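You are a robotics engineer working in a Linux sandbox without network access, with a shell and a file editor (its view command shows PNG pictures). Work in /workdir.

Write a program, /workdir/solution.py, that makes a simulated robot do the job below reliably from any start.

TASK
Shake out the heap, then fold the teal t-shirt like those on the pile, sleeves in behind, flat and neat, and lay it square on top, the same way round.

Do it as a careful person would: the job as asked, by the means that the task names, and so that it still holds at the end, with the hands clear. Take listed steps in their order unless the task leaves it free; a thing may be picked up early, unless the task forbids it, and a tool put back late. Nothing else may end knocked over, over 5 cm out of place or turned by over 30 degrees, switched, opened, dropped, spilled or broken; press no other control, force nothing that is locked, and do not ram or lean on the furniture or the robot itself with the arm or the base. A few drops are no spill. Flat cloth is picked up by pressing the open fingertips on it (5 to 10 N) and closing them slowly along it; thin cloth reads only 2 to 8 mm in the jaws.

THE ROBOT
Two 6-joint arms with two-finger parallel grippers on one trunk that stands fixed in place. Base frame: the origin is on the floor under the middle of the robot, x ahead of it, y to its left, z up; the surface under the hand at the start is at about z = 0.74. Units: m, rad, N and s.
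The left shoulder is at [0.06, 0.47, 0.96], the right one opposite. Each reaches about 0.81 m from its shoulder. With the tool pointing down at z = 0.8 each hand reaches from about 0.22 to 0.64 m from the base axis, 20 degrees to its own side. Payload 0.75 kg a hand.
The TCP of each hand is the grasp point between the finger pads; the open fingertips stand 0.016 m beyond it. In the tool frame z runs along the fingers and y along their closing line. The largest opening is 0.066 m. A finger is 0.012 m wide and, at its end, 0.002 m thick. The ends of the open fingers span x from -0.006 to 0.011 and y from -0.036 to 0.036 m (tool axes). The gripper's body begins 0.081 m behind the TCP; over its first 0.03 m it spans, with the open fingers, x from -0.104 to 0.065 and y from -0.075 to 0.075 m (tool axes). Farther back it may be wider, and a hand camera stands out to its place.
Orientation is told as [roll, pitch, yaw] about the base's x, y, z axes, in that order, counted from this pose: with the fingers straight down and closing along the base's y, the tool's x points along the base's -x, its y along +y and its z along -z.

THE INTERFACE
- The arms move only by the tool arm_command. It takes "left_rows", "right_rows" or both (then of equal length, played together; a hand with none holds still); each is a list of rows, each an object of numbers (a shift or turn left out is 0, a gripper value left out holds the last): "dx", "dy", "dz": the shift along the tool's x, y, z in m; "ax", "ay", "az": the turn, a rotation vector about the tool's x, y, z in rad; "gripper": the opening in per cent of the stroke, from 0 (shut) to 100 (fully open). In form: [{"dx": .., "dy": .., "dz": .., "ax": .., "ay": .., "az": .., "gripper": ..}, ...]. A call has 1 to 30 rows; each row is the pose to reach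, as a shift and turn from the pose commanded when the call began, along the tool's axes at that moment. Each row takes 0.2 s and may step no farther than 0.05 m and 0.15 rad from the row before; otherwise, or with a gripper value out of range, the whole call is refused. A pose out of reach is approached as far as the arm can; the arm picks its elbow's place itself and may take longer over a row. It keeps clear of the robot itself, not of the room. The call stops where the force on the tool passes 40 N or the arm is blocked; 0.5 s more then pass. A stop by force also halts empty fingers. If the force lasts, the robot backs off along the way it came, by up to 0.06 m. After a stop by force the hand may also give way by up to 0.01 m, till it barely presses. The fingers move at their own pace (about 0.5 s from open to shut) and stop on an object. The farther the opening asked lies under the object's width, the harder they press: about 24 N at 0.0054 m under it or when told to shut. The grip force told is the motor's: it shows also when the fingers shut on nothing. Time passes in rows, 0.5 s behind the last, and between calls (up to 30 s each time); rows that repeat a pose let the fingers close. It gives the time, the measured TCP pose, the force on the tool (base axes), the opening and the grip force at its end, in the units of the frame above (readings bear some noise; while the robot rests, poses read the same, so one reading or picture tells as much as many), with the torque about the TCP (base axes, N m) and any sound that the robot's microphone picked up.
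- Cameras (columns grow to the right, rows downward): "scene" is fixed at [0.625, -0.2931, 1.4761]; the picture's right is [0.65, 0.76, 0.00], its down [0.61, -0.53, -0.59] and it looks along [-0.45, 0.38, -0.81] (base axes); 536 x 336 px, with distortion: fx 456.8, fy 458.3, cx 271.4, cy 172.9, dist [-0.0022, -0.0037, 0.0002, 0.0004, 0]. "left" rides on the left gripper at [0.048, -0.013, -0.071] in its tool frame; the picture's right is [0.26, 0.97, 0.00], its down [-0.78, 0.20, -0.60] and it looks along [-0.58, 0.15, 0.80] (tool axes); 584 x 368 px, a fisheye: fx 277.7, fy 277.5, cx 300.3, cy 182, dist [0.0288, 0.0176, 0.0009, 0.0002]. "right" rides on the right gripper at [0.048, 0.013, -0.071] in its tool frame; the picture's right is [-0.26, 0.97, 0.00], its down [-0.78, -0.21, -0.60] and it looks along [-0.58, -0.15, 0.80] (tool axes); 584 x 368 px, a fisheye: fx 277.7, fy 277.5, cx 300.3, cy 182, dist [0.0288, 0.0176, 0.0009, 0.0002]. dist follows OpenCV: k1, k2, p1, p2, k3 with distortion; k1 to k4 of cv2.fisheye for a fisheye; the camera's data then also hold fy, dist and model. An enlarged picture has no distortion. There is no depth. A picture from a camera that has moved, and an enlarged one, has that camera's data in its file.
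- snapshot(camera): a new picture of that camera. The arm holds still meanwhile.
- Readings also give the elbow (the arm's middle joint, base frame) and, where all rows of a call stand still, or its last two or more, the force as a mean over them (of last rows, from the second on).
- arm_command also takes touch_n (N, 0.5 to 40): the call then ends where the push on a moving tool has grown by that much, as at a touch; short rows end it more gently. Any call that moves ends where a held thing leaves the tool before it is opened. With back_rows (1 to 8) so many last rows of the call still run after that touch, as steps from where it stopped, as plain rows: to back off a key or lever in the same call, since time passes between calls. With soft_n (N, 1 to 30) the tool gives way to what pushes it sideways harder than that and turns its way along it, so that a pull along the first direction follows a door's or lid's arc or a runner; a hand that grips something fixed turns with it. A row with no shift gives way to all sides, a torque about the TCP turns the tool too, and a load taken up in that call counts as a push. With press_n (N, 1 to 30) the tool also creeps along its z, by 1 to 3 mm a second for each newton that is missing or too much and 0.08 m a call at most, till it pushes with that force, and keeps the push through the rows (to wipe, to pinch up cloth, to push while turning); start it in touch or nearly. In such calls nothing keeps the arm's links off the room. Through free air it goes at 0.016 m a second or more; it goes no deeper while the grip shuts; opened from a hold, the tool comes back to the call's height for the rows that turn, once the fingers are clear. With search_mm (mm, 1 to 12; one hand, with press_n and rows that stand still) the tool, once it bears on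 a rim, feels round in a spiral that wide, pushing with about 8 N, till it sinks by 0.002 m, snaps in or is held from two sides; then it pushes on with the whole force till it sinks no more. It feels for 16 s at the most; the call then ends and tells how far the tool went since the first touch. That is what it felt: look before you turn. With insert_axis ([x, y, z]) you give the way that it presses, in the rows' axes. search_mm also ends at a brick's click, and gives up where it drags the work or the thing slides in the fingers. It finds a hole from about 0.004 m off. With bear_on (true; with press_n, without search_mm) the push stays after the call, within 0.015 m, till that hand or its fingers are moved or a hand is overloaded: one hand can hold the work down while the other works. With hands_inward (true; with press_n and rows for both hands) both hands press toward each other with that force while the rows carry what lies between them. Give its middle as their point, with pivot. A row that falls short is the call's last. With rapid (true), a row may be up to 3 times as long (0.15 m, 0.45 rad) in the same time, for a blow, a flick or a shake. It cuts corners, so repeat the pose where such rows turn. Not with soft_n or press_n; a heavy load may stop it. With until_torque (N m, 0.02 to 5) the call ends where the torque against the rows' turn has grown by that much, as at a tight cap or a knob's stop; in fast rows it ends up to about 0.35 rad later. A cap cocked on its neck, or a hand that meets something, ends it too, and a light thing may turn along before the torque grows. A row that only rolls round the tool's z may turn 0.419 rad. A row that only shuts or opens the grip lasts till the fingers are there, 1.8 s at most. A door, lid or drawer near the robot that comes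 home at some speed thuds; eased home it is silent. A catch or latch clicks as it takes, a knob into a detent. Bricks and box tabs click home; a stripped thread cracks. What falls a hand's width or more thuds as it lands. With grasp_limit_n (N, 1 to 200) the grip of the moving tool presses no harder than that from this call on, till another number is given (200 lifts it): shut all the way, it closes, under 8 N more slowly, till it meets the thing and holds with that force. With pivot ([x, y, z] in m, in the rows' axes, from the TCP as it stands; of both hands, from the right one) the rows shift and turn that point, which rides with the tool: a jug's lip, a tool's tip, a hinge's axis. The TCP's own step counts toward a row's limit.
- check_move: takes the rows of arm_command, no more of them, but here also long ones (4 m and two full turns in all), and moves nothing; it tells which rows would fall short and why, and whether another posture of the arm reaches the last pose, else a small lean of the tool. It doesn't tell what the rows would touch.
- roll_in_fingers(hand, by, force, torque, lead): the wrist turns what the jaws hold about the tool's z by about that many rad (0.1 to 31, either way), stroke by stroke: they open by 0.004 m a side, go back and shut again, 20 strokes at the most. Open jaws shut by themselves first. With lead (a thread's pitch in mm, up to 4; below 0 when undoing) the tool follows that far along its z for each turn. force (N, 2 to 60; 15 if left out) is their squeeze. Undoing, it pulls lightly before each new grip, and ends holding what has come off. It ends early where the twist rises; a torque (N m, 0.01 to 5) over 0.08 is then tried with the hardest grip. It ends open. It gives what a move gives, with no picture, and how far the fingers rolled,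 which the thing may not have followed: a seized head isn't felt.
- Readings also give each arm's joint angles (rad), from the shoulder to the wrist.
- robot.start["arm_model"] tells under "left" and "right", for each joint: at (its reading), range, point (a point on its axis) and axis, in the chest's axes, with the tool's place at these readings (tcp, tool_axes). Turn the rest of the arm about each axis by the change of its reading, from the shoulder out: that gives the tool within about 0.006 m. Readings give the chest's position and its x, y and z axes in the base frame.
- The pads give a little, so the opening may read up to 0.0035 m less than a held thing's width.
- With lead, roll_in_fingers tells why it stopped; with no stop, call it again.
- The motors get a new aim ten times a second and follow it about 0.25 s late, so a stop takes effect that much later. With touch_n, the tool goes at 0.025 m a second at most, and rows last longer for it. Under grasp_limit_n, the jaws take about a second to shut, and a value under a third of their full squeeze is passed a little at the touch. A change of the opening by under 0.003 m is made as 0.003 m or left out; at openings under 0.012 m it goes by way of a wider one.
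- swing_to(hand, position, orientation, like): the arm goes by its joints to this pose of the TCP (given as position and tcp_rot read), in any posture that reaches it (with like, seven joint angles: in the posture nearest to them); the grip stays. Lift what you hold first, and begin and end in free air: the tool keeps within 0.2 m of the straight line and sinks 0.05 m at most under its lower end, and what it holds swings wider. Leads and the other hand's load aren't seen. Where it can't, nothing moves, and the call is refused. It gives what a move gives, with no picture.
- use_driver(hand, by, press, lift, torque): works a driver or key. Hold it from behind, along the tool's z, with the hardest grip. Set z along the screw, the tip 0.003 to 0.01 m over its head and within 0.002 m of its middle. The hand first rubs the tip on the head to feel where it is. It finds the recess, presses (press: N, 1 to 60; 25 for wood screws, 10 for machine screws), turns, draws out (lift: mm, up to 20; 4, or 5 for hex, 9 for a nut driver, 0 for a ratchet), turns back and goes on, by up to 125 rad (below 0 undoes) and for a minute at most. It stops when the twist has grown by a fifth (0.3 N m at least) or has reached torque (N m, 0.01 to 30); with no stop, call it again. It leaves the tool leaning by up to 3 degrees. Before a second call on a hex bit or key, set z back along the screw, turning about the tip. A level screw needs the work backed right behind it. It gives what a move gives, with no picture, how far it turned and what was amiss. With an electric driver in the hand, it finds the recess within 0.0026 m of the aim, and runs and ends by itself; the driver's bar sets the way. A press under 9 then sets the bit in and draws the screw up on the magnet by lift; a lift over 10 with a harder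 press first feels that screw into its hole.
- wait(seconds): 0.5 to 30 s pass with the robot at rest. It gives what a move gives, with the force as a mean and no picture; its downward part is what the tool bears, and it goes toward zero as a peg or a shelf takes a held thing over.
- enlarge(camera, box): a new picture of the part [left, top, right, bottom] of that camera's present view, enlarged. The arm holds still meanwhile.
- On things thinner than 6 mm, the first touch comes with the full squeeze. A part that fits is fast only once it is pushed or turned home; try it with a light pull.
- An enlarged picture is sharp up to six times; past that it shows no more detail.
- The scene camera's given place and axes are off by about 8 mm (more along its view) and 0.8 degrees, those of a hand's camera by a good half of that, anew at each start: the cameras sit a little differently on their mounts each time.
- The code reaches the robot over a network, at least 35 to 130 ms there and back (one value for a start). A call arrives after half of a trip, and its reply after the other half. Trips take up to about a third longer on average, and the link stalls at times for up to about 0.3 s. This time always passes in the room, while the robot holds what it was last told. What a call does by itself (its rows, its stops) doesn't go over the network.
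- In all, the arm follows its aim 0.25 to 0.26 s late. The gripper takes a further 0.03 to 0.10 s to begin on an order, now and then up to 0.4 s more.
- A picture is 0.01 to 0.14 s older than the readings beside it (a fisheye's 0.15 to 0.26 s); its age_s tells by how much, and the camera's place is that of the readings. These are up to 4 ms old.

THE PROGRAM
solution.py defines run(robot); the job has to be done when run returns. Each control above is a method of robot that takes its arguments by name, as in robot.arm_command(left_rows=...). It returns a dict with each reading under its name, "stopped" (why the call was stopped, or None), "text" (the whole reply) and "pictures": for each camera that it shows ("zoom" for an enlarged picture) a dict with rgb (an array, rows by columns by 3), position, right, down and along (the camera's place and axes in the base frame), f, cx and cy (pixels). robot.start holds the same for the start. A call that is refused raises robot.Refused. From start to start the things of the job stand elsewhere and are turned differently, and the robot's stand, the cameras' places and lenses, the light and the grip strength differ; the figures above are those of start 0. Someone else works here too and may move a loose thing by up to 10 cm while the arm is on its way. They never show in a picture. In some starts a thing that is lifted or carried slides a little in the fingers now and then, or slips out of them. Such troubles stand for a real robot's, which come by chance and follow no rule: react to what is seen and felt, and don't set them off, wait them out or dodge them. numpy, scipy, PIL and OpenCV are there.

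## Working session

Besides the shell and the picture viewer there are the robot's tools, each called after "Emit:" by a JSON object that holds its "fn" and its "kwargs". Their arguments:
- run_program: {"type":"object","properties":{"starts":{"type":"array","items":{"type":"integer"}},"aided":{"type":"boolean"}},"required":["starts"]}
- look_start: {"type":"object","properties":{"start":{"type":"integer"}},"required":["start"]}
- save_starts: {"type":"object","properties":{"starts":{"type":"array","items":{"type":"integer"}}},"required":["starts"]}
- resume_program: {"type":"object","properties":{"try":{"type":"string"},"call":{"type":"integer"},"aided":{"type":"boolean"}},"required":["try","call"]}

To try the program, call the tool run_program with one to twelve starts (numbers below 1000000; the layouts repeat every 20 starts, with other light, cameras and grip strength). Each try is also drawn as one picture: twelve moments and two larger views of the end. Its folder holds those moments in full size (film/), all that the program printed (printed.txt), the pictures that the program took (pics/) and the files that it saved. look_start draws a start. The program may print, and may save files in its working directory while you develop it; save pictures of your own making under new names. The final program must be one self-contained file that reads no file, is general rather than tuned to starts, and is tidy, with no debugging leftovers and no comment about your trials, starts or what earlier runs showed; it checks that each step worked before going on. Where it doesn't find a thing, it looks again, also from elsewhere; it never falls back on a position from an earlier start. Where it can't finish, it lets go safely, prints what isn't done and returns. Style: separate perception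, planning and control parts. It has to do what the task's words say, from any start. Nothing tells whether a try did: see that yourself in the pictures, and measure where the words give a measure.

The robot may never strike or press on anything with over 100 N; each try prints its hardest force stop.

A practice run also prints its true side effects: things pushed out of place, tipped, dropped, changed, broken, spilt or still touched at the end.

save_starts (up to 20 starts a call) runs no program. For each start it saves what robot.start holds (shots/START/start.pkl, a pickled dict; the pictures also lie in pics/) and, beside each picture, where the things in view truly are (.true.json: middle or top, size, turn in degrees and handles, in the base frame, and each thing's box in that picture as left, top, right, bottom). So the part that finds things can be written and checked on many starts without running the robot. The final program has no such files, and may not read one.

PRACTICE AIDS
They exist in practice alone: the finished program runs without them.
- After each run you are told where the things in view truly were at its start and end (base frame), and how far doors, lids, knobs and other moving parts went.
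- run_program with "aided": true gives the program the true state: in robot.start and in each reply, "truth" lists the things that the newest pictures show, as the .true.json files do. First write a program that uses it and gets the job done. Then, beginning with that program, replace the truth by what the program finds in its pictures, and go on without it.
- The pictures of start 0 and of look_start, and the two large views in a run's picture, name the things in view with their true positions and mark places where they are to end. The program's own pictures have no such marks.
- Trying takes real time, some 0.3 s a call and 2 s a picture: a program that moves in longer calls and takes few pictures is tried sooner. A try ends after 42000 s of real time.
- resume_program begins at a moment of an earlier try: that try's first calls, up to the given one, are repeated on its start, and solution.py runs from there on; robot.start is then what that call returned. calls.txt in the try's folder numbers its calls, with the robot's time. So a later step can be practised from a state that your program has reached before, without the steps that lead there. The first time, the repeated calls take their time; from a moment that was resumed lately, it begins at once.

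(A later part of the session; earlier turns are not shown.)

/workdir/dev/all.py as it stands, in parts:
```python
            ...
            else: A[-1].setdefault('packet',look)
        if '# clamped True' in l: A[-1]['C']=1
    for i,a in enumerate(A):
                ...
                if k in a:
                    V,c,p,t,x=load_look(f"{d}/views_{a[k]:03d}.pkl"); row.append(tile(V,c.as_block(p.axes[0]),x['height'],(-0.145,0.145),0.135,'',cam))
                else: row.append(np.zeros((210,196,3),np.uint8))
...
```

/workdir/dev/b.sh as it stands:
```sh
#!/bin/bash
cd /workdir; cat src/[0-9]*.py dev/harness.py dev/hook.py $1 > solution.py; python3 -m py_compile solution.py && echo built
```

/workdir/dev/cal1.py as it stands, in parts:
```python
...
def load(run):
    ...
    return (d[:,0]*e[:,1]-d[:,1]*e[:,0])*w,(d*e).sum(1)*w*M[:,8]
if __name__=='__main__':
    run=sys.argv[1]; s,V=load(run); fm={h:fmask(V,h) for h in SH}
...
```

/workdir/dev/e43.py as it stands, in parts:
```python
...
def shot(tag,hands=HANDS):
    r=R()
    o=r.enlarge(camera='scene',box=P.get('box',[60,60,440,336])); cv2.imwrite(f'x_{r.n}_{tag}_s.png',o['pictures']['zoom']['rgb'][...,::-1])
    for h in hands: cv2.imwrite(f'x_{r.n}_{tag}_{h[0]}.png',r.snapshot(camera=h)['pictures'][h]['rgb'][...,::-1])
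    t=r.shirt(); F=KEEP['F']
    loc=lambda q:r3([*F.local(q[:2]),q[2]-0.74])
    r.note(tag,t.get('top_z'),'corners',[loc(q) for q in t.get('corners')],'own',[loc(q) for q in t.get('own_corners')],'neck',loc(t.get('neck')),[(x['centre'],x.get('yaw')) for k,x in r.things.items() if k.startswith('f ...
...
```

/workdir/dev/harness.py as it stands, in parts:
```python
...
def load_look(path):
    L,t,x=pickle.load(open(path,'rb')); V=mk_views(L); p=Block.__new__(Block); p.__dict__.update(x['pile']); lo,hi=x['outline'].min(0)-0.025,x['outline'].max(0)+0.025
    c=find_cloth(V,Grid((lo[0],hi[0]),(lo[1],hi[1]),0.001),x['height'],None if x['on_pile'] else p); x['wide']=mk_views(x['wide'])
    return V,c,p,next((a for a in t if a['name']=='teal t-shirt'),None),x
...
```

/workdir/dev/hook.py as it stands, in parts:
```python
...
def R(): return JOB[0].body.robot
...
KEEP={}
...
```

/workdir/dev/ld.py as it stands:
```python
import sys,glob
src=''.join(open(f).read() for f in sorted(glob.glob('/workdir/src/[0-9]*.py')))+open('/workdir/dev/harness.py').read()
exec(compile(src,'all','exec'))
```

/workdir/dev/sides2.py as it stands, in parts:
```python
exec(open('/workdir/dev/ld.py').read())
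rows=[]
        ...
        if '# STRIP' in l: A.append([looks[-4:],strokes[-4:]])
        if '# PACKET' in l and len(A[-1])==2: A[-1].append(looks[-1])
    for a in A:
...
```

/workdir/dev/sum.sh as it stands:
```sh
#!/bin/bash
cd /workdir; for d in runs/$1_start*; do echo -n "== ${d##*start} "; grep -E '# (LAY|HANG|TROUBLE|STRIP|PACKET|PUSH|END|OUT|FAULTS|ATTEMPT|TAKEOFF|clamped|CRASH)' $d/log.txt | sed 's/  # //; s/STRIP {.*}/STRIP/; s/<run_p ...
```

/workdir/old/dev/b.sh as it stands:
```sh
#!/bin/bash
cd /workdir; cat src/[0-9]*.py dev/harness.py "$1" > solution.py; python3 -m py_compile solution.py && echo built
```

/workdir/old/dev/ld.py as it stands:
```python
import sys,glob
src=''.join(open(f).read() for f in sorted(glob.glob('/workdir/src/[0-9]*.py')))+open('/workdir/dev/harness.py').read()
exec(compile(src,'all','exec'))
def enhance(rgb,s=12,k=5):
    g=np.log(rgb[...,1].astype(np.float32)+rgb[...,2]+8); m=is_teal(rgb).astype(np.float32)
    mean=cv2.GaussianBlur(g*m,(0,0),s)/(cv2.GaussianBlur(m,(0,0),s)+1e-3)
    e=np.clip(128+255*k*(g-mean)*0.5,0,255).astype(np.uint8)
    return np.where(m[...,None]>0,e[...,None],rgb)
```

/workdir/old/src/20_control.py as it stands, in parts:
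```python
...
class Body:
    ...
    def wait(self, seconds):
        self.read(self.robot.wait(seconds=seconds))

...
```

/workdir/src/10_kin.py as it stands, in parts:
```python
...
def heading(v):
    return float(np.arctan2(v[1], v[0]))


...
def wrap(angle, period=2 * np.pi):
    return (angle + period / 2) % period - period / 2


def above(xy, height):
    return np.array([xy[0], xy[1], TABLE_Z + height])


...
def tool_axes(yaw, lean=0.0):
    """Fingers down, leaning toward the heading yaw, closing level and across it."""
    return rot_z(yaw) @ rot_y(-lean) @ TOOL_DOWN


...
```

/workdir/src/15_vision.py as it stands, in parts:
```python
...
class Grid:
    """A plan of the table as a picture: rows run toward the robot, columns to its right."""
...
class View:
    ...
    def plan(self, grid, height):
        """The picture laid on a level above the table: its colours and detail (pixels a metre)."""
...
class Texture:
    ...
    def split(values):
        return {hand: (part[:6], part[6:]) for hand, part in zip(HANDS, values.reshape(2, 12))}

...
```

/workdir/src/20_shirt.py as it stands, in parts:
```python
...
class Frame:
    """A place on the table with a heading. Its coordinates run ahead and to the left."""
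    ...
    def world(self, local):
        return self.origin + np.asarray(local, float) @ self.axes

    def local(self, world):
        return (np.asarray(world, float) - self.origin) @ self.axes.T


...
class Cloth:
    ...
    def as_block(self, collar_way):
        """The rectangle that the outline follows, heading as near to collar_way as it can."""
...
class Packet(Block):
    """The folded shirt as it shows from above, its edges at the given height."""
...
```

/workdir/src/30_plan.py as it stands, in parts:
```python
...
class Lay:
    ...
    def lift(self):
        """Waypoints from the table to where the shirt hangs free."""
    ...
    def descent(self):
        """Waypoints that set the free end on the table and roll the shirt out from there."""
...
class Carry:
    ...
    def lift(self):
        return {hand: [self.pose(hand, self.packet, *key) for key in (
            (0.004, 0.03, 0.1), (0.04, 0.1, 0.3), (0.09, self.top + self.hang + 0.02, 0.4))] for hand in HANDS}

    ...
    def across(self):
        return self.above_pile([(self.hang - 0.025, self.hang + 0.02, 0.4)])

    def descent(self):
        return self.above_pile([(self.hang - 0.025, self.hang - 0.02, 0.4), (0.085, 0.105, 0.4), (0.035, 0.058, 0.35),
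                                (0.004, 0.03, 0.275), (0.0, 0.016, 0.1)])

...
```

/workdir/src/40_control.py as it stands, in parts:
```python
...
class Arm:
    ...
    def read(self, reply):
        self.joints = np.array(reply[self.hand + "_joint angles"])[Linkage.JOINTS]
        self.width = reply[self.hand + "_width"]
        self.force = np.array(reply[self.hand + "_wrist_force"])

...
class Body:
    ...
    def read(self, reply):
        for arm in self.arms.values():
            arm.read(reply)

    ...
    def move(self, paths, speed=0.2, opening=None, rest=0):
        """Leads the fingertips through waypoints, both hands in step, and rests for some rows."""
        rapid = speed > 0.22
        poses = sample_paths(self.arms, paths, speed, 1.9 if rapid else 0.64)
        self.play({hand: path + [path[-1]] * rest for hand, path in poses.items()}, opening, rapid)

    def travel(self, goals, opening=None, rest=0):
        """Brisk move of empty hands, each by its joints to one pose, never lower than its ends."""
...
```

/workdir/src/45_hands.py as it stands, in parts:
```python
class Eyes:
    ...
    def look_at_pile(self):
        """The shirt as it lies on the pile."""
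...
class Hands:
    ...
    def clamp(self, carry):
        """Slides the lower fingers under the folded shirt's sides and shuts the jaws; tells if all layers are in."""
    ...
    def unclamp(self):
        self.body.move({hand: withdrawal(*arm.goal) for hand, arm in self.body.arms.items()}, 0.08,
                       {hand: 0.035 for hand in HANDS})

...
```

```bash
cd /workdir && dev/sum.sh 053 && python3 dev/all.py 053 && python3 dev/sides2.py 053 | tr -d ','
```

```text
== 60 A H H e h s s h STRIP [0.166, 0.164, 0.173] 0.424 
   PACKET [0.541, -0.061, 20.709, 0.229, 0.177] fill 0.937 out 0.011 print 0.0 collar [0.736, 0.002] crease 0.3 wmax 0.191 overhang 0.392 FAULTS [] P clamped True [0.0072, 0.0078] 
   PACKET [0.437, 0.186, 15.275, 0.218, 0.175] fill 0.941 out 0.003 print 0.005 collar [0.633, 0.002] crease 0.1 wmax 0.182 overhang 0.008 P FAULTS [] END 398.9 
== 61 A H H e h s s h TROUBLE the cloth could not be pinched h STRIP [0.17, 0.149, 0.131] 0.421 
   PACKET [0.523, -0.02, 20.706, 0.212, 0.17] fill 0.969 out 0.006 print 0.003 collar [0.7, 0.004] crease 0.2 wmax 0.178 overhang 0.314 FAULTS [] P P clamped True [0.0064, 0.0064] 
   PACKET [0.388, 0.223, 12.698, 0.221, 0.172] fill 0.959 out 0.015 print 0.013 collar [0.69, 0.004] crease 2.6 wmax 0.192 overhang 0.01 P P FAULTS ['it is not smooth', 'a part of it sticks out'] END 505.9 
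== 62 A H H e s s h h h h OUT OF TIME END 442.9 
== 63 A H H e s H H e TROUBLE the cloth is not in the fingers H H e s OUT OF TIME END 360.6 
== 64 A H H e h s s h s h STRIP [0.179, 0.155, 0.147] 0.428 
   PACKET [0.538, -0.026, 2.804, 0.225, 0.179] fill 0.972 out 0.006 print 0.005 collar [0.56, 0.006] crease 0.1 wmax 0.187 overhang 0.356 FAULTS [] P P clamped True [0.006, 0.0079] 
   PACKET [0.437, 0.21, 6.687, 0.229, 0.182] fill 0.954 out 0.006 print 0.0 collar [0.441, 0.001] crease 0.1 wmax 0.191 overhang 0.016 P FAULTS [] END 474.0 
== 65 A H H e s h STRIP [0.164, 0.163, 0.157] 0.428 
   PACKET [0.512, -0.023, 14.137, 0.216, 0.174] fill 0.956 out 0.009 print 0.009 collar [0.423, 0.0] crease 0.3 wmax 0.186 overhang 0.341 FAULTS [] P P clamped True [0.006, 0.007] 
   PACKET [0.418, 0.211, -0.545, 0.224, 0.182] fill 0.953 out 0.005 print 0.005 collar [0.337, 0.002] crease 0.6 wmax 0.192 overhang 0.006 P P FAULTS [] END 360.4 
== 66 A H H H e h h s h s h OUT OF TIME END 390.1 
== 67 A H H H H e h s s h STRIP [0.172, 0.147, 0.134] 0.411 
   PACKET [0.526, -0.088, 13.111, 0.216, 0.183] fill 0.966 out 0.004 print 0.002 collar [0.472, 0.013] crease 0.7 wmax 0.189 overhang 0.365 FAULTS [] P clamped True [0.0068, 0.0055] 
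   PACKET [0.417, 0.239, -9.278, 0.22, 0.178] fill 0.988 out 0.016 print 0.006 collar [0.347, 0.002] crease 0.8 wmax 0.199 overhang 0.007 FAULTS ['a part of it sticks out'] END 487.2 
== 68 A H H e s s h STRIP [0.166, 0.163, 0.161] 0.43 
   PACKET [0.52, -0.038, 8.867, 0.221, 0.173] fill 0.943 out 0.008 print 0.01 collar [0.613, 0.02] crease 1.8 wmax 0.187 overhang 0.336 FAULTS ['its front is off the middle'] P P P clamped True [0.0064, 0.008] 
   PACKET [0.427, 0.231, -12.388, 0.215, 0.183] fill 0.952 out 0.009 print 0.005 collar [0.514, 0.002] crease 0.4 wmax 0.195 overhang 0.013 P FAULTS [] END 414.7 
== 69 A H H e s s h STRIP [0.178, 0.169, 0.152] 0.427 
   PACKET [0.521, -0.044, 16.157, 0.223, 0.174] fill 0.963 out 0.003 print 0.007 collar [0.525, 0.006] crease 0.0 wmax 0.179 overhang 0.349 FAULTS [] P clamped True [0.0062, 0.0072] 
   PACKET [0.397, 0.231, 1.663, 0.223, 0.17] fill 0.954 out 0.005 print 0.019 collar [0.475, 0.006] crease 0.5 wmax 0.177 overhang 0.017 P FAULTS [] END 378.6 
== 70 A H H e s s h TROUBLE an arm was stopped on its way h STRIP [0.154, 0.14, 0.137] 0.423 
   PACKET [0.53, -0.046, 8.954, 0.222, 0.158] fill 0.958 out 0.007 print 0.005 collar [0.43, 0.006] crease 0.6 wmax 0.168 overhang 0.387 FAULTS ["it is not of the pile's size"] P P clamped True [0.0067, 0.006] 
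   PACKET [0.377, 0.19, 38.573, 0.22, 0.169] fill 0.942 out 0.009 print 0.003 collar [0.479, 0.004] crease 1.4 wmax 0.182 overhang 0.015 P P FAULTS [] END 427.8 
== 71 A H H e s s h STRIP [0.172, 0.177, 0.175] 0.427 
   PACKET [0.533, -0.06, 10.427, 0.213, 0.191] fill 0.966 out 0.01 print 0.006 collar [0.599, 0.004] crease 1.3 wmax 0.205 overhang 0.381 FAULTS [] P clamped True [0.0084, 0.0058] 
   PACKET [0.43, 0.213, 12.798, 0.217, 0.194] fill 0.957 out 0.009 print 0.01 collar [0.595, 0.014] crease 2.5 wmax 0.206 overhang 0.012 P FAULTS [] END 377.5 
60 L flank -350 cuff0 [-108 218] start [-145 195] end [-96 -19] e [88 77 76 77 84 91] pk [90 93 87 89]
61 L flank -350 cuff0 [-110 218] start [-142 184] end [-73 -8] e [92 83 75 70 74 76] pk [86 82 80 81]
64 L flank -350 cuff0 [-125 206] start [-151 185] end [-84 -7] e [100 90 78 73 65 69] pk [99 97 93 94]
65 L flank -350 cuff0 [-101 207] start [-138 190] end [-84 -29] e [80 75 72 75 79 86] pk [97 96 95 99]
67 L flank -300 cuff0 [-113 226] start [-164 182] end [-95 -5] e [100 89 81 75 69 69] pk [89 97 97 91]
68 L flank -350 cuff0 [-118 221] start [-150 197] end [-95 -35] e [89 84 78 76 81 78] pk [80 94 99 103]
69 L flank -350 cuff0 [-125 221] start [-144 183] end [-96 -7] e [89 84 80 79 74 79] pk [78 82 80 80]
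70 L flank -350 cuff0 [-111 218] start [-134 191] end [-66 -14] e [80 73 66 63 73 63] pk [81 84 86 86]
71 L flank -350 cuff0 [-118 220] start [-146 191] end [-91 -30] e [90 79 83 83 79 82] pk [89 90 90 90]
60 R flank -375 cuff0 [-98 221] start [-140 194] end [-106 -38] e [82 86 88 86 86 81] pk [84 91 90 90]
61 R flank -375 cuff0 [-105 212] start [-138 197] end [-88 -41] e [83 83 82 80 69 54] pk [89 90 88 86]
64 R flank -375 cuff0 [-121 219] start [-136 204] end [-87 -47] e [86 86 85 84 79 78] pk [84 86 85 84]
65 R flank -375 cuff0 [-107 230] start [-134 199] end [-101 -50] e [88 90 90 88 84 68] pk [72 79 81 79]
67 R flank -375 cuff0 [-111 222] start [-128 201] end [-79 -44] e [87 79 79 79 76 58] pk [86 90 91 91]
68 R flank -375 cuff0 [-101 212] start [-139 191] end [-105 -40] e [76 83 85 86 86 81] pk [71 74 78 83]
69 R flank -375 cuff0 [-102 219] start [-133 196] end [-98 -39] e [87 91 93 92 83 72] pk [90 94 95 94]
70 R flank -375 cuff0 [-126 213] start [-103 169] end [-54 -14] e [79 78 77 76 79 71] pk [67 75 73 78]
71 R flank -375 cuff0 [-106 218] start [-137 200] end [-103 -50] e [87 89 92 92 94 93] pk [101 112 102 100]
```

View /workdir/m.png

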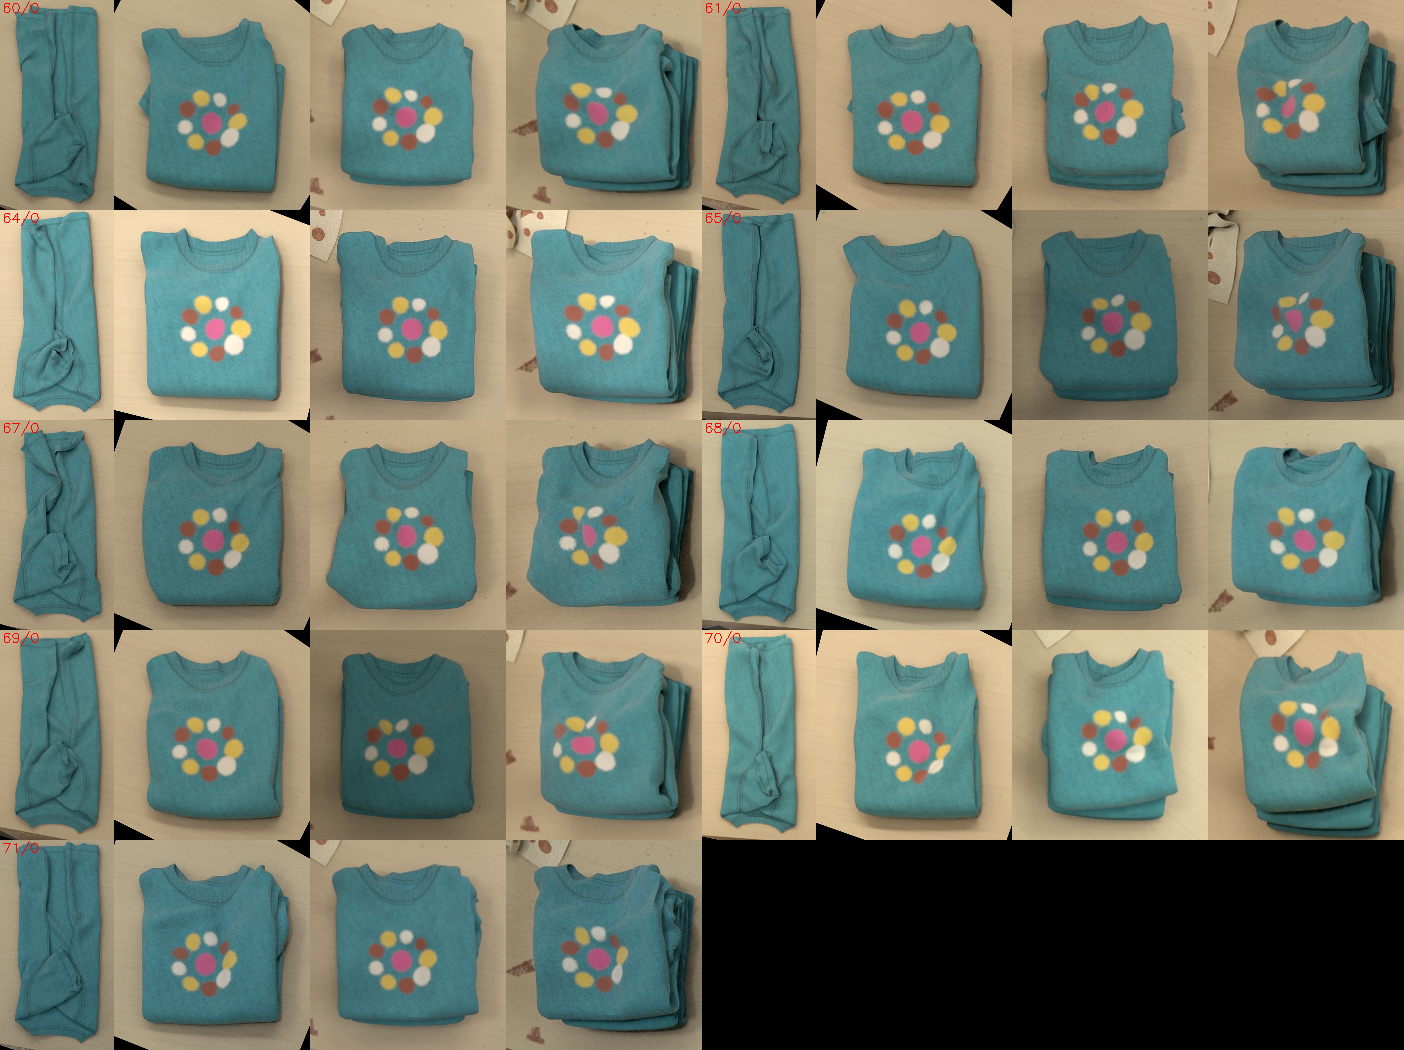

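```bash
cd /workdir && ls runs/053_start65/film; for s in 60 61 64 65 67 68 69 70 71; do echo -n "$s "; sed -n '/# STRIP/,$p' runs/053_start$s/log.txt | grep '# LOOK' | sed 's/.*truth \[[0-9.]*, \([0-9.]*\),.*/\1/' | tr '\n' ' '; grep -B3 '# STRIP' runs/053_start$s/log.txt | grep LOOK | sed 's/.*truth \[[0-9.]*, \([0-9.]*\),.*/strip \1/'; done; python3 -c "
import cv2,glob
for f in sorted(glob.glob('runs/053_start65/film/*'))[-3:]+['runs/053_start65/film.png']: print(f,cv2.imread(f).shape)"
```

```text
00_0s.png
01_19s.png
02_42s.png
03_80s.png
04_98s.png
05_117s.png
06_149s.png
07_178s.png
08_210s.png
09_248s.png
10_308s.png
11_361s.png
60 0.781 0.781 0.828 0.828 strip 0.775
61 0.778 0.778 0.778 0.832 0.832 0.832 strip 0.777
64 0.781 0.781 0.781 0.827 0.827 strip 0.779
65 0.781 0.781 0.781 0.831 0.831 0.832 strip 0.786
67 0.778 0.778 0.833 strip 0.78
68 0.784 0.784 0.784 0.784 0.828 0.828 strip 0.776
69 0.781 0.781 0.831 0.83 strip 0.775
70 0.781 0.781 0.781 0.831 0.83 0.829 strip 0.788
71 0.787 0.787 0.83 0.831 strip 0.777
runs/053_start65/film/09_248s.png (400, 640, 3)
runs/053_start65/film/10_308s.png (400, 640, 3)
runs/053_start65/film/11_361s.png (400, 640, 3)
runs/053_start65/film.png (1000, 1280, 3)
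```

View /workdir/runs/053_start65/film.png

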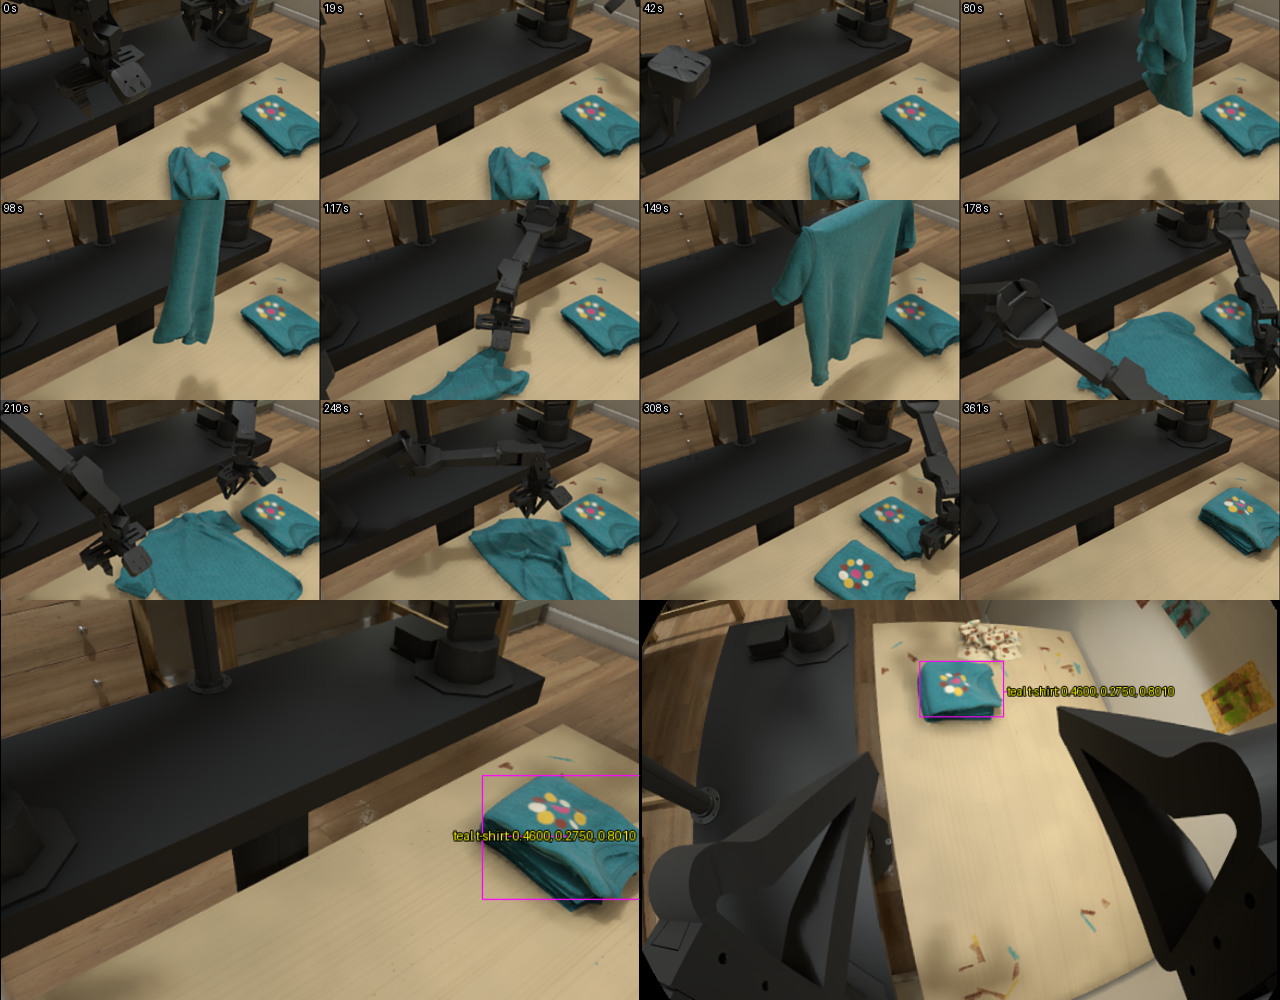

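```bash
cd /workdir && cat > dev/hm.py <<'E'
exec(open('/workdir/dev/ld.py').read())
def hmap(V,F,base,xr=(-0.13,0.13)):
    G=Grid(xr,(-0.115,0.115),0.001); G.xy=F.world(G.xy); hs=base+np.arange(-0.01,0.065,0.001); S=[]
    for h in hs:
        A=[]
        for v in V:
            g=np.log(v.plan(G,h)[0].astype(np.float32).sum(-1)+8); g=cv2.GaussianBlur(g,(0,0),1)-cv2.GaussianBlur(g,(0,0),4); A.append(g/np.sqrt(cv2.GaussianBlur(g*g,(0,0),5)+1e-6))
        S.append(cv2.GaussianBlur(A[0]*A[1],(0,0),8))
    S=ndimage.gaussian_filter1d(np.array(S),1,axis=0); return hs[S.argmax(0)]-base,S.max(0),G
def tile(V,F,base,h,text,xr=(-0.13,0.13)):
    H,Q,G=hmap(V,F,base,xr); im=cv2.applyColorMap(np.clip(H/0.05*255,0,255).astype(np.uint8),cv2.COLORMAP_JET); im[Q<0.2]=0
    for r in range(25,H.shape[0],35):
        for c in range(45,H.shape[1]-30,35):
            if Q[r,c]>0.2: cv2.putText(im,'%d'%round(1000*H[r,c]),(c-8,r+4),0,0.38,(0,0,0))
    cv2.putText(im,text,(2,12),0,0.45,(255,255,255))
    return np.hstack([im,enhance(V[1].plan(G,h)[0],40,3)[...,::-1]])
if __name__=='__main__':
  rows=[]
  for s in sys.argv[2:]:
    d=f'/workdir/runs/{sys.argv[1]}_start{s}'; a={}
    for l in open(d+'/log.txt'):
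        if '# LOOK' in l: look=int(l.split()[2])
        if '# STRIP' in l: a={'strip':look}
        if '# PACKET' in l: a['final' if 'C' in a else 'packet']=look
        if '# clamped True' in l: a['C']=1
    row=[]
    for k,base in (('packet',0.0),('final',0.042)):
        V,c,p,t,x=load_look(f"{d}/views_{a[k]:03d}.pkl"); row.append(tile(V,c.as_block(p.axes[0]),base,x['height'],f"{s} {t['top_z']-0.74-base:.3f}"))
    rows.append(np.hstack(row))
  cv2.imwrite('/workdir/m.png',np.vstack(rows))
E
python3 dev/hm.py 053 60 64 65 69 && echo ok
```

```text
ok
```

View /workdir/m.png

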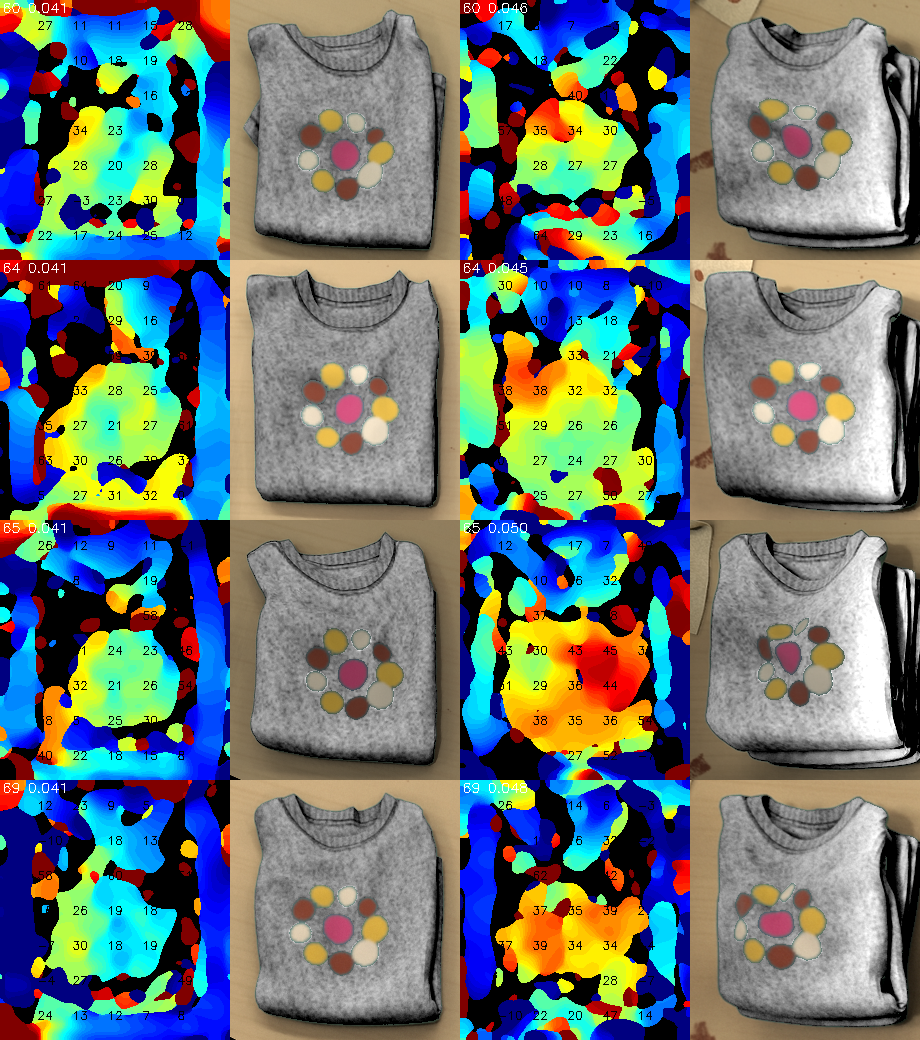

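```bash
cd /workdir && cat dev/e43.py dev/p43.py | head -40; grep -E '# (LOOK|CLAMP|PUSH|HALVE)' runs/053_start65/log.txt | tail -12 | cut -c1-110
```

```text
import glob
def shot(tag,hands=HANDS):
    r=R()
    o=r.enlarge(camera='scene',box=P.get('box',[60,60,440,336])); cv2.imwrite(f'x_{r.n}_{tag}_s.png',o['pictures']['zoom']['rgb'][...,::-1])
    for h in hands: cv2.imwrite(f'x_{r.n}_{tag}_{h[0]}.png',r.snapshot(camera=h)['pictures'][h]['rgb'][...,::-1])
    t=r.shirt(); F=KEEP['F']
    loc=lambda q:r3([*F.local(q[:2]),q[2]-0.74])
    r.note(tag,t.get('top_z'),'corners',[loc(q) for q in t.get('corners')],'own',[loc(q) for q in t.get('own_corners')],'neck',loc(t.get('neck')),[(x['centre'],x.get('yaw')) for k,x in r.things.items() if k.startswith('folded')])
def run(robot):
    exec(open('/workdir/dev/p43.py').read(),globals())
    j=load_job(robot,*SRC); r=R(); V,cl,p,t,x=load_look(f'/workdir/runs/{SRC[0]}/views_{SRC[1]}.pkl'); r.note('P',P)
    experiment(j,j.body,cl)
    r.note('END',r.clock,[(x['centre'],x.get('yaw')) for x in r.things.values()])
SRCS={'33':249,'24':222,'25':265,'28':250,'29':251,'31':230,'35':229}
S=os.getcwd().split('start')[-1].split('_')[0]; SRC=('048_start'+S,SRCS[S])
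P=dict(box=[60,100,400,336])
def experiment(j,b,cl):
    strip=Strip(cl,Frame(*KEEP['flat'])); H=j.hands
    pk=j.fold_in_half(cl,strip); KEEP['F']=pk; shot('a',[])
    pk=j.bring_pile_in_reach(pk); c=j.clamp(pk); pile=j.eyes.pile; shot('b')
    b.move(c.lift(),0.15); b.move(c.across(),0.15,rest=3); KEEP['F']=Frame(pile.world([0.004,0]),pile.angle); shot('c')
    b.move(c.descent(),0.1,rest=1); shot('d'); H.unclamp()
    j.eyes.look_at_pile(); shot('e',[])
  # HALVE {'left': 0.07666323980898897, 'right': 0.06192349060881082}
  # LOOK 204 area 0.0361 pile [0.468, 0.283, -2.272, 0.212, 0.173, 0.036] truth [0.27, 0.781, [0.616, 0.014, 0
  # PUSH left [-0.004, -0.1, -0.995] [0.473, 0.406] [0.469, 0.316] [-0.003, -0.07]
  # LOOK 216 area 0.0361 pile [0.47, 0.22, -2.576, 0.212, 0.173, 0.036] truth [0.27, 0.781, [0.616, 0.014, 0.7
  # PUSH left [0.198, -0.009, -0.98] [0.612, 0.213] [0.547, 0.216] [-0.045, 0.002]
  # LOOK 228 area 0.0362 pile [0.416, 0.214, 0.122, 0.212, 0.173, 0.036] truth [0.27, 0.781, [0.616, 0.014, 0.
  # CLAMP [-1.3, 1.198, 0.155] [[0.046, 0.047], [0.046, -0.049]] True
  # LOOK 242 area 0.0389 pile [0.416, 0.214, 0.122, 0.212, 0.173, 0.036] truth [0.27, 0.831, [0.533, 0.215, 0.
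  # PUSH left [0.149, 0.0, -0.989] [0.274, 0.214] [0.346, 0.214] [0.052, 0.0]
  # LOOK 254 area 0.0396 pile [0.468, 0.214, 0.122, 0.212, 0.173, 0.036] truth [0.27, 0.831, [0.584, 0.209, 0.
  # PUSH left [0.002, 0.149, -0.989] [0.461, 0.088] [0.462, 0.181] [0.001, 0.073]
  # LOOK 267 area 0.0388 pile [0.464, 0.284, -0.916, 0.212, 0.173, 0.036] truth [0.27, 0.832, [0.584, 0.285, 0
```

```bash
cd /workdir && cat > dev/p43.py <<'E'
SRC=('053_start65',228)
P=dict(box=[330,60,536,250])
def experiment(j,b,cl):
    H=j.hands; V=load_look(f'/workdir/runs/{SRC[0]}/views_{SRC[1]}.pkl')[0]
    pk=Packet(V,cl,np.array([1.,0]),0.02); KEEP['F']=pk
    c=j.clamp(pk); pile=j.eyes.pile
    b.move(c.lift(),0.15); b.move(c.across(),0.15,rest=3); KEEP['F']=Frame(pile.world([0.004,0]),pile.angle)
    d=c.descent(); b.move({h:p[:3] for h,p in d.items()},0.1); shot('c',[]); b.move({h:p[3:] for h,p in d.items()},0.1,rest=1); shot('d'); H.unclamp()
    j.eyes.look_at_pile(); shot('e',[])
    ax=tool_axes(pile.angle); top=0.042
    def at(a,l,h): return above(pile.world([a,l]),top+h),ax
    b.travel({'left':at(0.02,0.03,0.09)},{'left':0.045})
    for a in (0.02,-0.025,-0.07):
        for l in (0.035,-0.035):
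            b.move({'left':[at(a,l,0.055),at(a,l,0.004)]},0.2); b.move({'left':[at(a,l,0.055)]},0.2)
    j.eyes.look_at_pile(); shot('f',[])
    ax=tool_axes(pile.angle,0.4)
    b.travel({'left':at(0.06,0.0,0.09)},{'left':0.066})
    b.move({'left':[at(0.06,0,0.018),at(-0.05,0,0.018),at(-0.11,0,0.022),at(-0.12,0,0.07)]},0.1)
    j.eyes.look_at_pile(); shot('g',[])
E
dev/b.sh dev/e43.py
```

```text
built
```

Emit:
{"fn": "resume_program", "kwargs": {"try": "053_start65", "call": 228, "aided": true}}

```text
start 65: the program ran to its end; ended at 365 s after 47 calls; force stops 0; side effects: tee pile was pushed out of place; picture: runs/054_start65/film.png
truly, at the start (base frame, m): teal t-shirt middle [0.475, -0.086, 0.771], its own corners (two of the hem, then the upper outer ends) [[0.466, -0.126, 0.741], [0.447, -0.076, 0.742], [0.463, 0.034, 0.741], [0.531, -0.123, 0.741]], the middle of its top edge [0.475, -0.062, 0.783], 20% lying open; folded teal t-shirt middle [0.475, 0.276, 0.771], turned -94.0 degrees; folded teal t-shirt middle [0.485, 0.276, 0.75], turned -97.0 degrees
truly, at the end (base frame, m): teal t-shirt middle [0.338, 0.199, 0.791], its own corners (two of the hem, then the upper outer ends) [[0.379, 0.157, 0.785], [0.393, 0.181, 0.787], [0.338, 0.254, 0.793], [0.389, 0.299, 0.784]], the middle of its top edge [0.444, 0.218, 0.793], 21% lying open
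```

```bash
cd /workdir; grep -E '# ([c-g] |PACKET|clamped)' runs/054_start65/log.txt | cut -c1-420; cat > dev/hm2.py <<'E'
exec(open('/workdir/dev/hm.py').read().split("if __name__")[0])
d=glob.glob(f'/workdir/runs/{sys.argv[1]}_start*')[0]; T=[]
for f in sorted(glob.glob(d+'/views_*.pkl')):
    V,c,p,t,x=load_look(f); base=0.042*x['on_pile']; T.append(tile(V,p if base else c.as_block(p.axes[0]),base,x['height'],f"{t['top_z']-0.74-base:.3f}"))
T=[np.hstack((T+[T[0]*0]*2)[i:i+3]) for i in range(0,len(T),3)]
X=[cv2.imread(f) for f in sorted(glob.glob(d+'/x_*'))]; X=[cv2.resize(x,(345,round(345*x.shape[0]/x.shape[1]))) for x in X]; X=[np.pad(x,((0,330-x.shape[0]),(0,0),(0,0))) for x in X]
X=[np.hstack((X+[X[0]*0]*3)[i:i+4]) for i in range(0,len(X),4)]
cv2.imwrite('/workdir/m.png',np.vstack(T+X))
E
python3 dev/hm2.py 054
```

```text
  # PACKET [0.512, -0.023, 14.221, 0.217, 0.175] fill 0.957 out 0.009 print 0.008 collar [0.469, 0.001] crease 0.2 wmax 0.186 overhang 0.269
  # clamped True [0.0057, 0.0065]
  # c 0.877 corners [[-0.1, 0.086, 0.06], [-0.117, -0.107, 0.057], [0.074, -0.074, 0.111], [0.059, 0.09, 0.107]] own [[0.004, -0.067, 0.052], [0.015, -0.042, 0.086], [-0.033, 0.04, 0.092], [0.006, 0.072, 0.092]] neck [0.071, 0.007, 0.087] [([0.421, 0.213, 0.771], -90.0), ([0.436, 0.218, 0.75], -92.0)]
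  # d 0.836 corners [[-0.096, 0.073, 0.05], [-0.093, -0.108, 0.061], [0.109, -0.079, 0.058], [0.085, 0.097, 0.056]] own [[0.013, -0.06, 0.046], [0.047, -0.038, 0.048], [-0.002, 0.039, 0.062], [0.04, 0.071, 0.053]] neck [0.108, 0.009, 0.046] [([0.421, 0.213, 0.771], -90.0), ([0.436, 0.218, 0.75], -92.0)]
  # PACKET [0.416, 0.207, 4.481, 0.221, 0.183] fill 0.967 out 0.004 print 0.005 collar [0.565, 0.0] crease 0.4 wmax 0.189 overhang 0.017
  # e 0.827 corners [[-0.09, 0.082, 0.053], [-0.095, -0.109, 0.054], [0.115, -0.072, 0.046], [0.091, 0.098, 0.05]] own [[0.012, -0.061, 0.046], [0.046, -0.038, 0.046], [-0.002, 0.041, 0.057], [0.04, 0.077, 0.045]] neck [0.113, 0.005, 0.043] [([0.421, 0.213, 0.771], -90.0), ([0.436, 0.218, 0.75], -92.0)]
  # PACKET [0.416, 0.204, 5.34, 0.222, 0.178] fill 0.977 out 0.006 print 0.005 collar [0.583, 0.002] crease 0.2 wmax 0.187 overhang 0.021
  # f 0.821 corners [[-0.094, 0.08, 0.053], [-0.096, -0.11, 0.05], [0.116, -0.074, 0.044], [0.093, 0.098, 0.051]] own [[0.012, -0.061, 0.043], [0.047, -0.039, 0.046], [-0.001, 0.039, 0.054], [0.04, 0.079, 0.045]] neck [0.116, 0.005, 0.043] [([0.421, 0.213, 0.771], -90.0), ([0.436, 0.218, 0.75], -92.0)]
  # PACKET [0.388, 0.209, 7.108, 0.249, 0.171] fill 0.924 out 0.007 print 0.002 collar [0.384, 0.01] crease 17.0 wmax 0.183 overhang 0.054
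  # g 0.836 corners [[-0.144, 0.074, 0.014], [-0.134, -0.116, 0.018], [0.006, -0.072, 0.062], [0.017, 0.07, 0.065]] own [[-0.041, -0.057, 0.045], [-0.027, -0.033, 0.047], [-0.082, 0.04, 0.053], [-0.031, 0.085, 0.044]] neck [0.024, 0.004, 0.053] [([0.421, 0.213, 0.771], -90.0), ([0.436, 0.218, 0.75], -92.0)]
```

View /workdir/m.png

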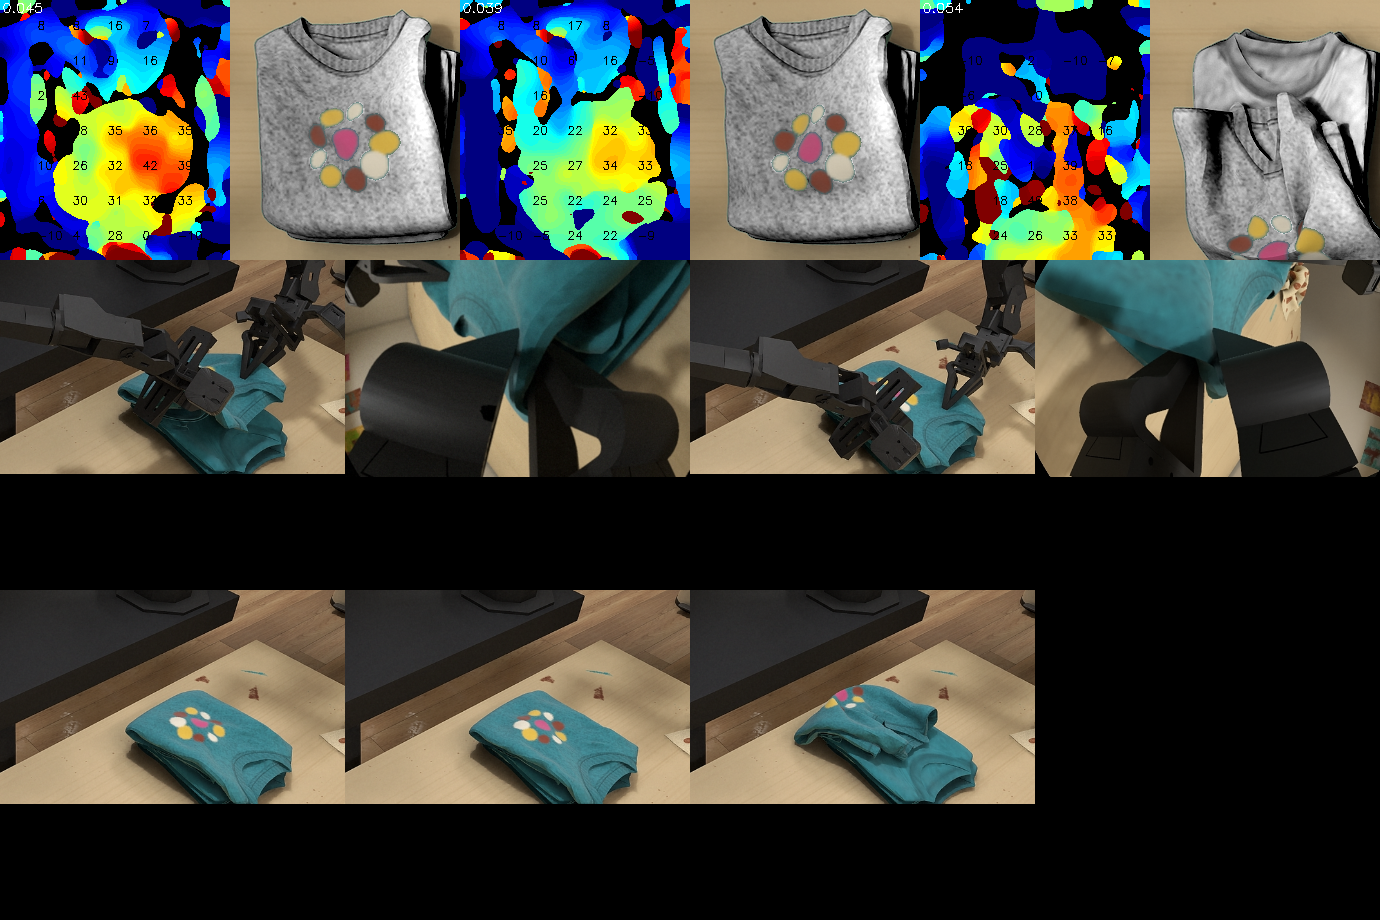

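```bash
cd /workdir && cat > dev/place.py <<'E'
exec(open('/workdir/dev/ld.py').read())
mm=lambda v:np.round(1000*np.array(v)).astype(int).tolist(); S=[]
for d in sorted(sum([glob.glob(f'/workdir/runs/{r}_start*') for r in sys.argv[1:]],[])):
    s=d.split('start')[-1]; look=None; C=None
    for l in open(d+'/log.txt'):
        if '# clamped True' in l: C=look
        if '# LOOK' in l:
            look=int(l.split()[2])
            if C:
                T0=pickle.load(open(f'{d}/views_{C:03d}.pkl','rb')); T1=pickle.load(open(f'{d}/views_{look:03d}.pkl','rb')); C=None
                top=max((x for x in T0[1] if x['name'].startswith('folded')),key=lambda x:x['centre'][2]); F=Frame(top['centre'][:2],np.radians(top['yaw']+90))
                t0,t=[next(x for x in T[1] if x['name']=='teal t-shirt') for T in (T0,T1)]
                if t['top_z']<0.8: continue
                K=F.local(np.array(t['corners'])[:,:2]); K=np.array([K[np.argmax(K@w)] for w in ([1,1],[1,-1],[-1,-1],[-1,1])]); n=F.local(t['neck'][:2]); p=T0[2]['pile']
                K0=np.array(t0['corners'])[:,:2]; L0=np.linalg.norm(K0[np.argsort(K0[:,0])[:2]].mean(0)-t0['neck'][:2]); L1=np.linalg.norm(K[2:].mean(0)-n)
                row=[*K.ravel(),*n,*F.local(t['centre'][:2]),np.degrees(heading(K[0]+K[1]-K[2]-K[3]))/1000,np.degrees(heading(K[3]-K[2])-np.pi/2)/1000,*F.local(p['origin']),np.degrees(wrap(p['angle']-F.angle))/1000,L0,L1,t['top_z']-0.782]; S.append(row)
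                print(s,*['%5d'%v for v in mm(row)])
print('   FLx FLy FRx FRy BRx BRy BLx BLy neckx necky cx cy axis foldang seenx seeny seenang L0 L1 thick'); print('mn',*['%5d'%v for v in mm(np.mean(S,0))]); print('sd',*['%5d'%v for v in mm(np.std(S,0))])
E
python3 dev/place.py 052 053; python3 - <<'E'
s=open('/workdir/dev/p43.py').read()
s=s[:s.index("    ax=tool_axes(pile.angle); top")].replace("shot('c',[]); ","").replace("shot('d'); ","")+'''    top=0.042
    def pats(ax,opening,rows,cols):
        def at(a,l,h): return above(pile.world([a,l]),top+h),ax
        b.travel({'left':at(rows[0],cols[0],0.09)},{'left':opening})
        for i,a in enumerate(rows):
            for l in cols[::(-1)**i]:
                b.move({'left':[(above(b.arms['left'].goal[0],top+0.055),ax),at(a,l,0.055),at(a,l,0.003)]},0.2)
        b.move({'left':[at(a,l,0.07)]},0.2)
    pats(tool_axes(pile.angle,0.7),0.035,(0.03,-0.005,-0.04,-0.07),(0.04,-0.04))
    j.eyes.look_at_pile(); shot('f',[])
    pats(tool_axes(pile.angle-np.pi/2,0.0),0.03,(0.01,-0.05),(0.065,0.022,-0.022,-0.065))
    j.eyes.look_at_pile(); shot('g',[])
    r=R(); r.wait(seconds=10); shot('h',[])
'''
open('/workdir/dev/p43.py','w').write(s)
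E
```

```text
48    96    78   103   -93  -111  -102   -93    99   106   -14   -14    -7    -2    -5    -1    -2    -1   211   208    43
48   111    94   118   -65   -89   -92   -72   121   112    24     0     7     0    -5    -2     1     0   191   193    42
49   110    71   108   -97  -106  -105   -98    93   114   -14   -10    -3    -2    -2    -2     3     0   222   216    40
52   100    79   116   -71   -97  -112   -91    81   106    -1   -20   -18     5    -2     0    -3     0   196   201    43
53   103    87   105   -62  -105  -100   -99    88   103    12   -14     1     5    -2     0    -2     0   206   205    45
53   101    93   119   -72  -101   -99   -96    96   111     4    -9     1     3    -1     0    -2     0   202   209    43
54    89    89   112   -74   -80  -114  -101    71   104     8   -11   -10     9     7    -4     7     1   212   196    53
56   114    74   119   -84   -91  -107  -105    92   115    -9   -11    -4     1     4    -7     2     0   208   213    49
57    94   106   117   -61  -100   -98   -97   107   105    16    -8     5     5    -1    -4     3     0   207   203    39
58    92   106   122   -60   -92  -106  -109    94   113    16    -9     2     8     5    -2    -3     0   222   215    38
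59   102    97   114   -62   -96   -91   -99    95   107    22    -4     8     4     1    -3     5     1   216   205    44
60    99    90   104   -73  -103   -91   -91    91   103     7    -4    -1     2    -4    -1     5     0   212   200    46
61    96    96   106   -76   -97   -77  -100    62   104    11   -11    -3     5     1     5     4     0   204   204    50
64   106   100   109   -80  -101   -95  -108    81   109     6    -6     3     5     2    -2     4     1   221   214    45
65   104    92   114   -73   -94   -93   -91    84   112     3   -11    -5     4    -1    -5     2     0   207   205    49
67   100    92   111   -81   -95   -94   -81   109   108     3   -13    -2    -1    -4    -6     1     0   211   197    51
68   102    84   104   -81   -91  -109   -94    72   102    -6    -5    -8     6     1     0     1     0   209   195    46
69   103    87   110   -70   -95  -103   -90    79   106     2    -8   -11     6    -2    -1     3     1   210   199    49
70   108    84   122   -64   -72   -96   -99    73    96     6    -1     6     6     9    -5     6     0   209   183    49
71    99   100   106   -75   -97  -100   -98    93   102     9    -3    -5     5     0    -2     4     0   202   199    48
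   FLx FLy FRx FRy BRx BRy BLx BLy neckx necky cx cy axis foldang seenx seeny seenang L0 L1 thick
mn   101    90   112   -74   -96   -99   -96    89   107     5    -9    -2     4     0    -2     2     0   209   203    46
sd     6     9     6    10     9     8     8    14     5    10     5     7     3     4     3     3     0     8     8     4
```

Emit:
{"fn": "resume_program", "kwargs": {"try": "053_start65", "call": 228, "aided": true}}

```text
start 65: the program ran to its end; ended at 386 s after 50 calls; force stops 0; side effects: tee pile was pushed out of place; picture: runs/055_start65/film.png
truly, at the start (base frame, m): teal t-shirt middle [0.475, -0.086, 0.771], its own corners (two of the hem, then the upper outer ends) [[0.466, -0.126, 0.741], [0.447, -0.076, 0.742], [0.463, 0.034, 0.741], [0.531, -0.123, 0.741]], the middle of its top edge [0.475, -0.062, 0.783], 20% lying open; folded teal t-shirt middle [0.475, 0.276, 0.771], turned -94.0 degrees; folded teal t-shirt middle [0.485, 0.276, 0.75], turned -97.0 degrees
truly, at the end (base frame, m): teal t-shirt middle [0.412, 0.201, 0.795], its own corners (two of the hem, then the upper outer ends) [[0.458, 0.146, 0.783], [0.469, 0.175, 0.789], [0.418, 0.254, 0.792], [0.451, 0.296, 0.782]], the middle of its top edge [0.538, 0.217, 0.783], 29% lying open
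```

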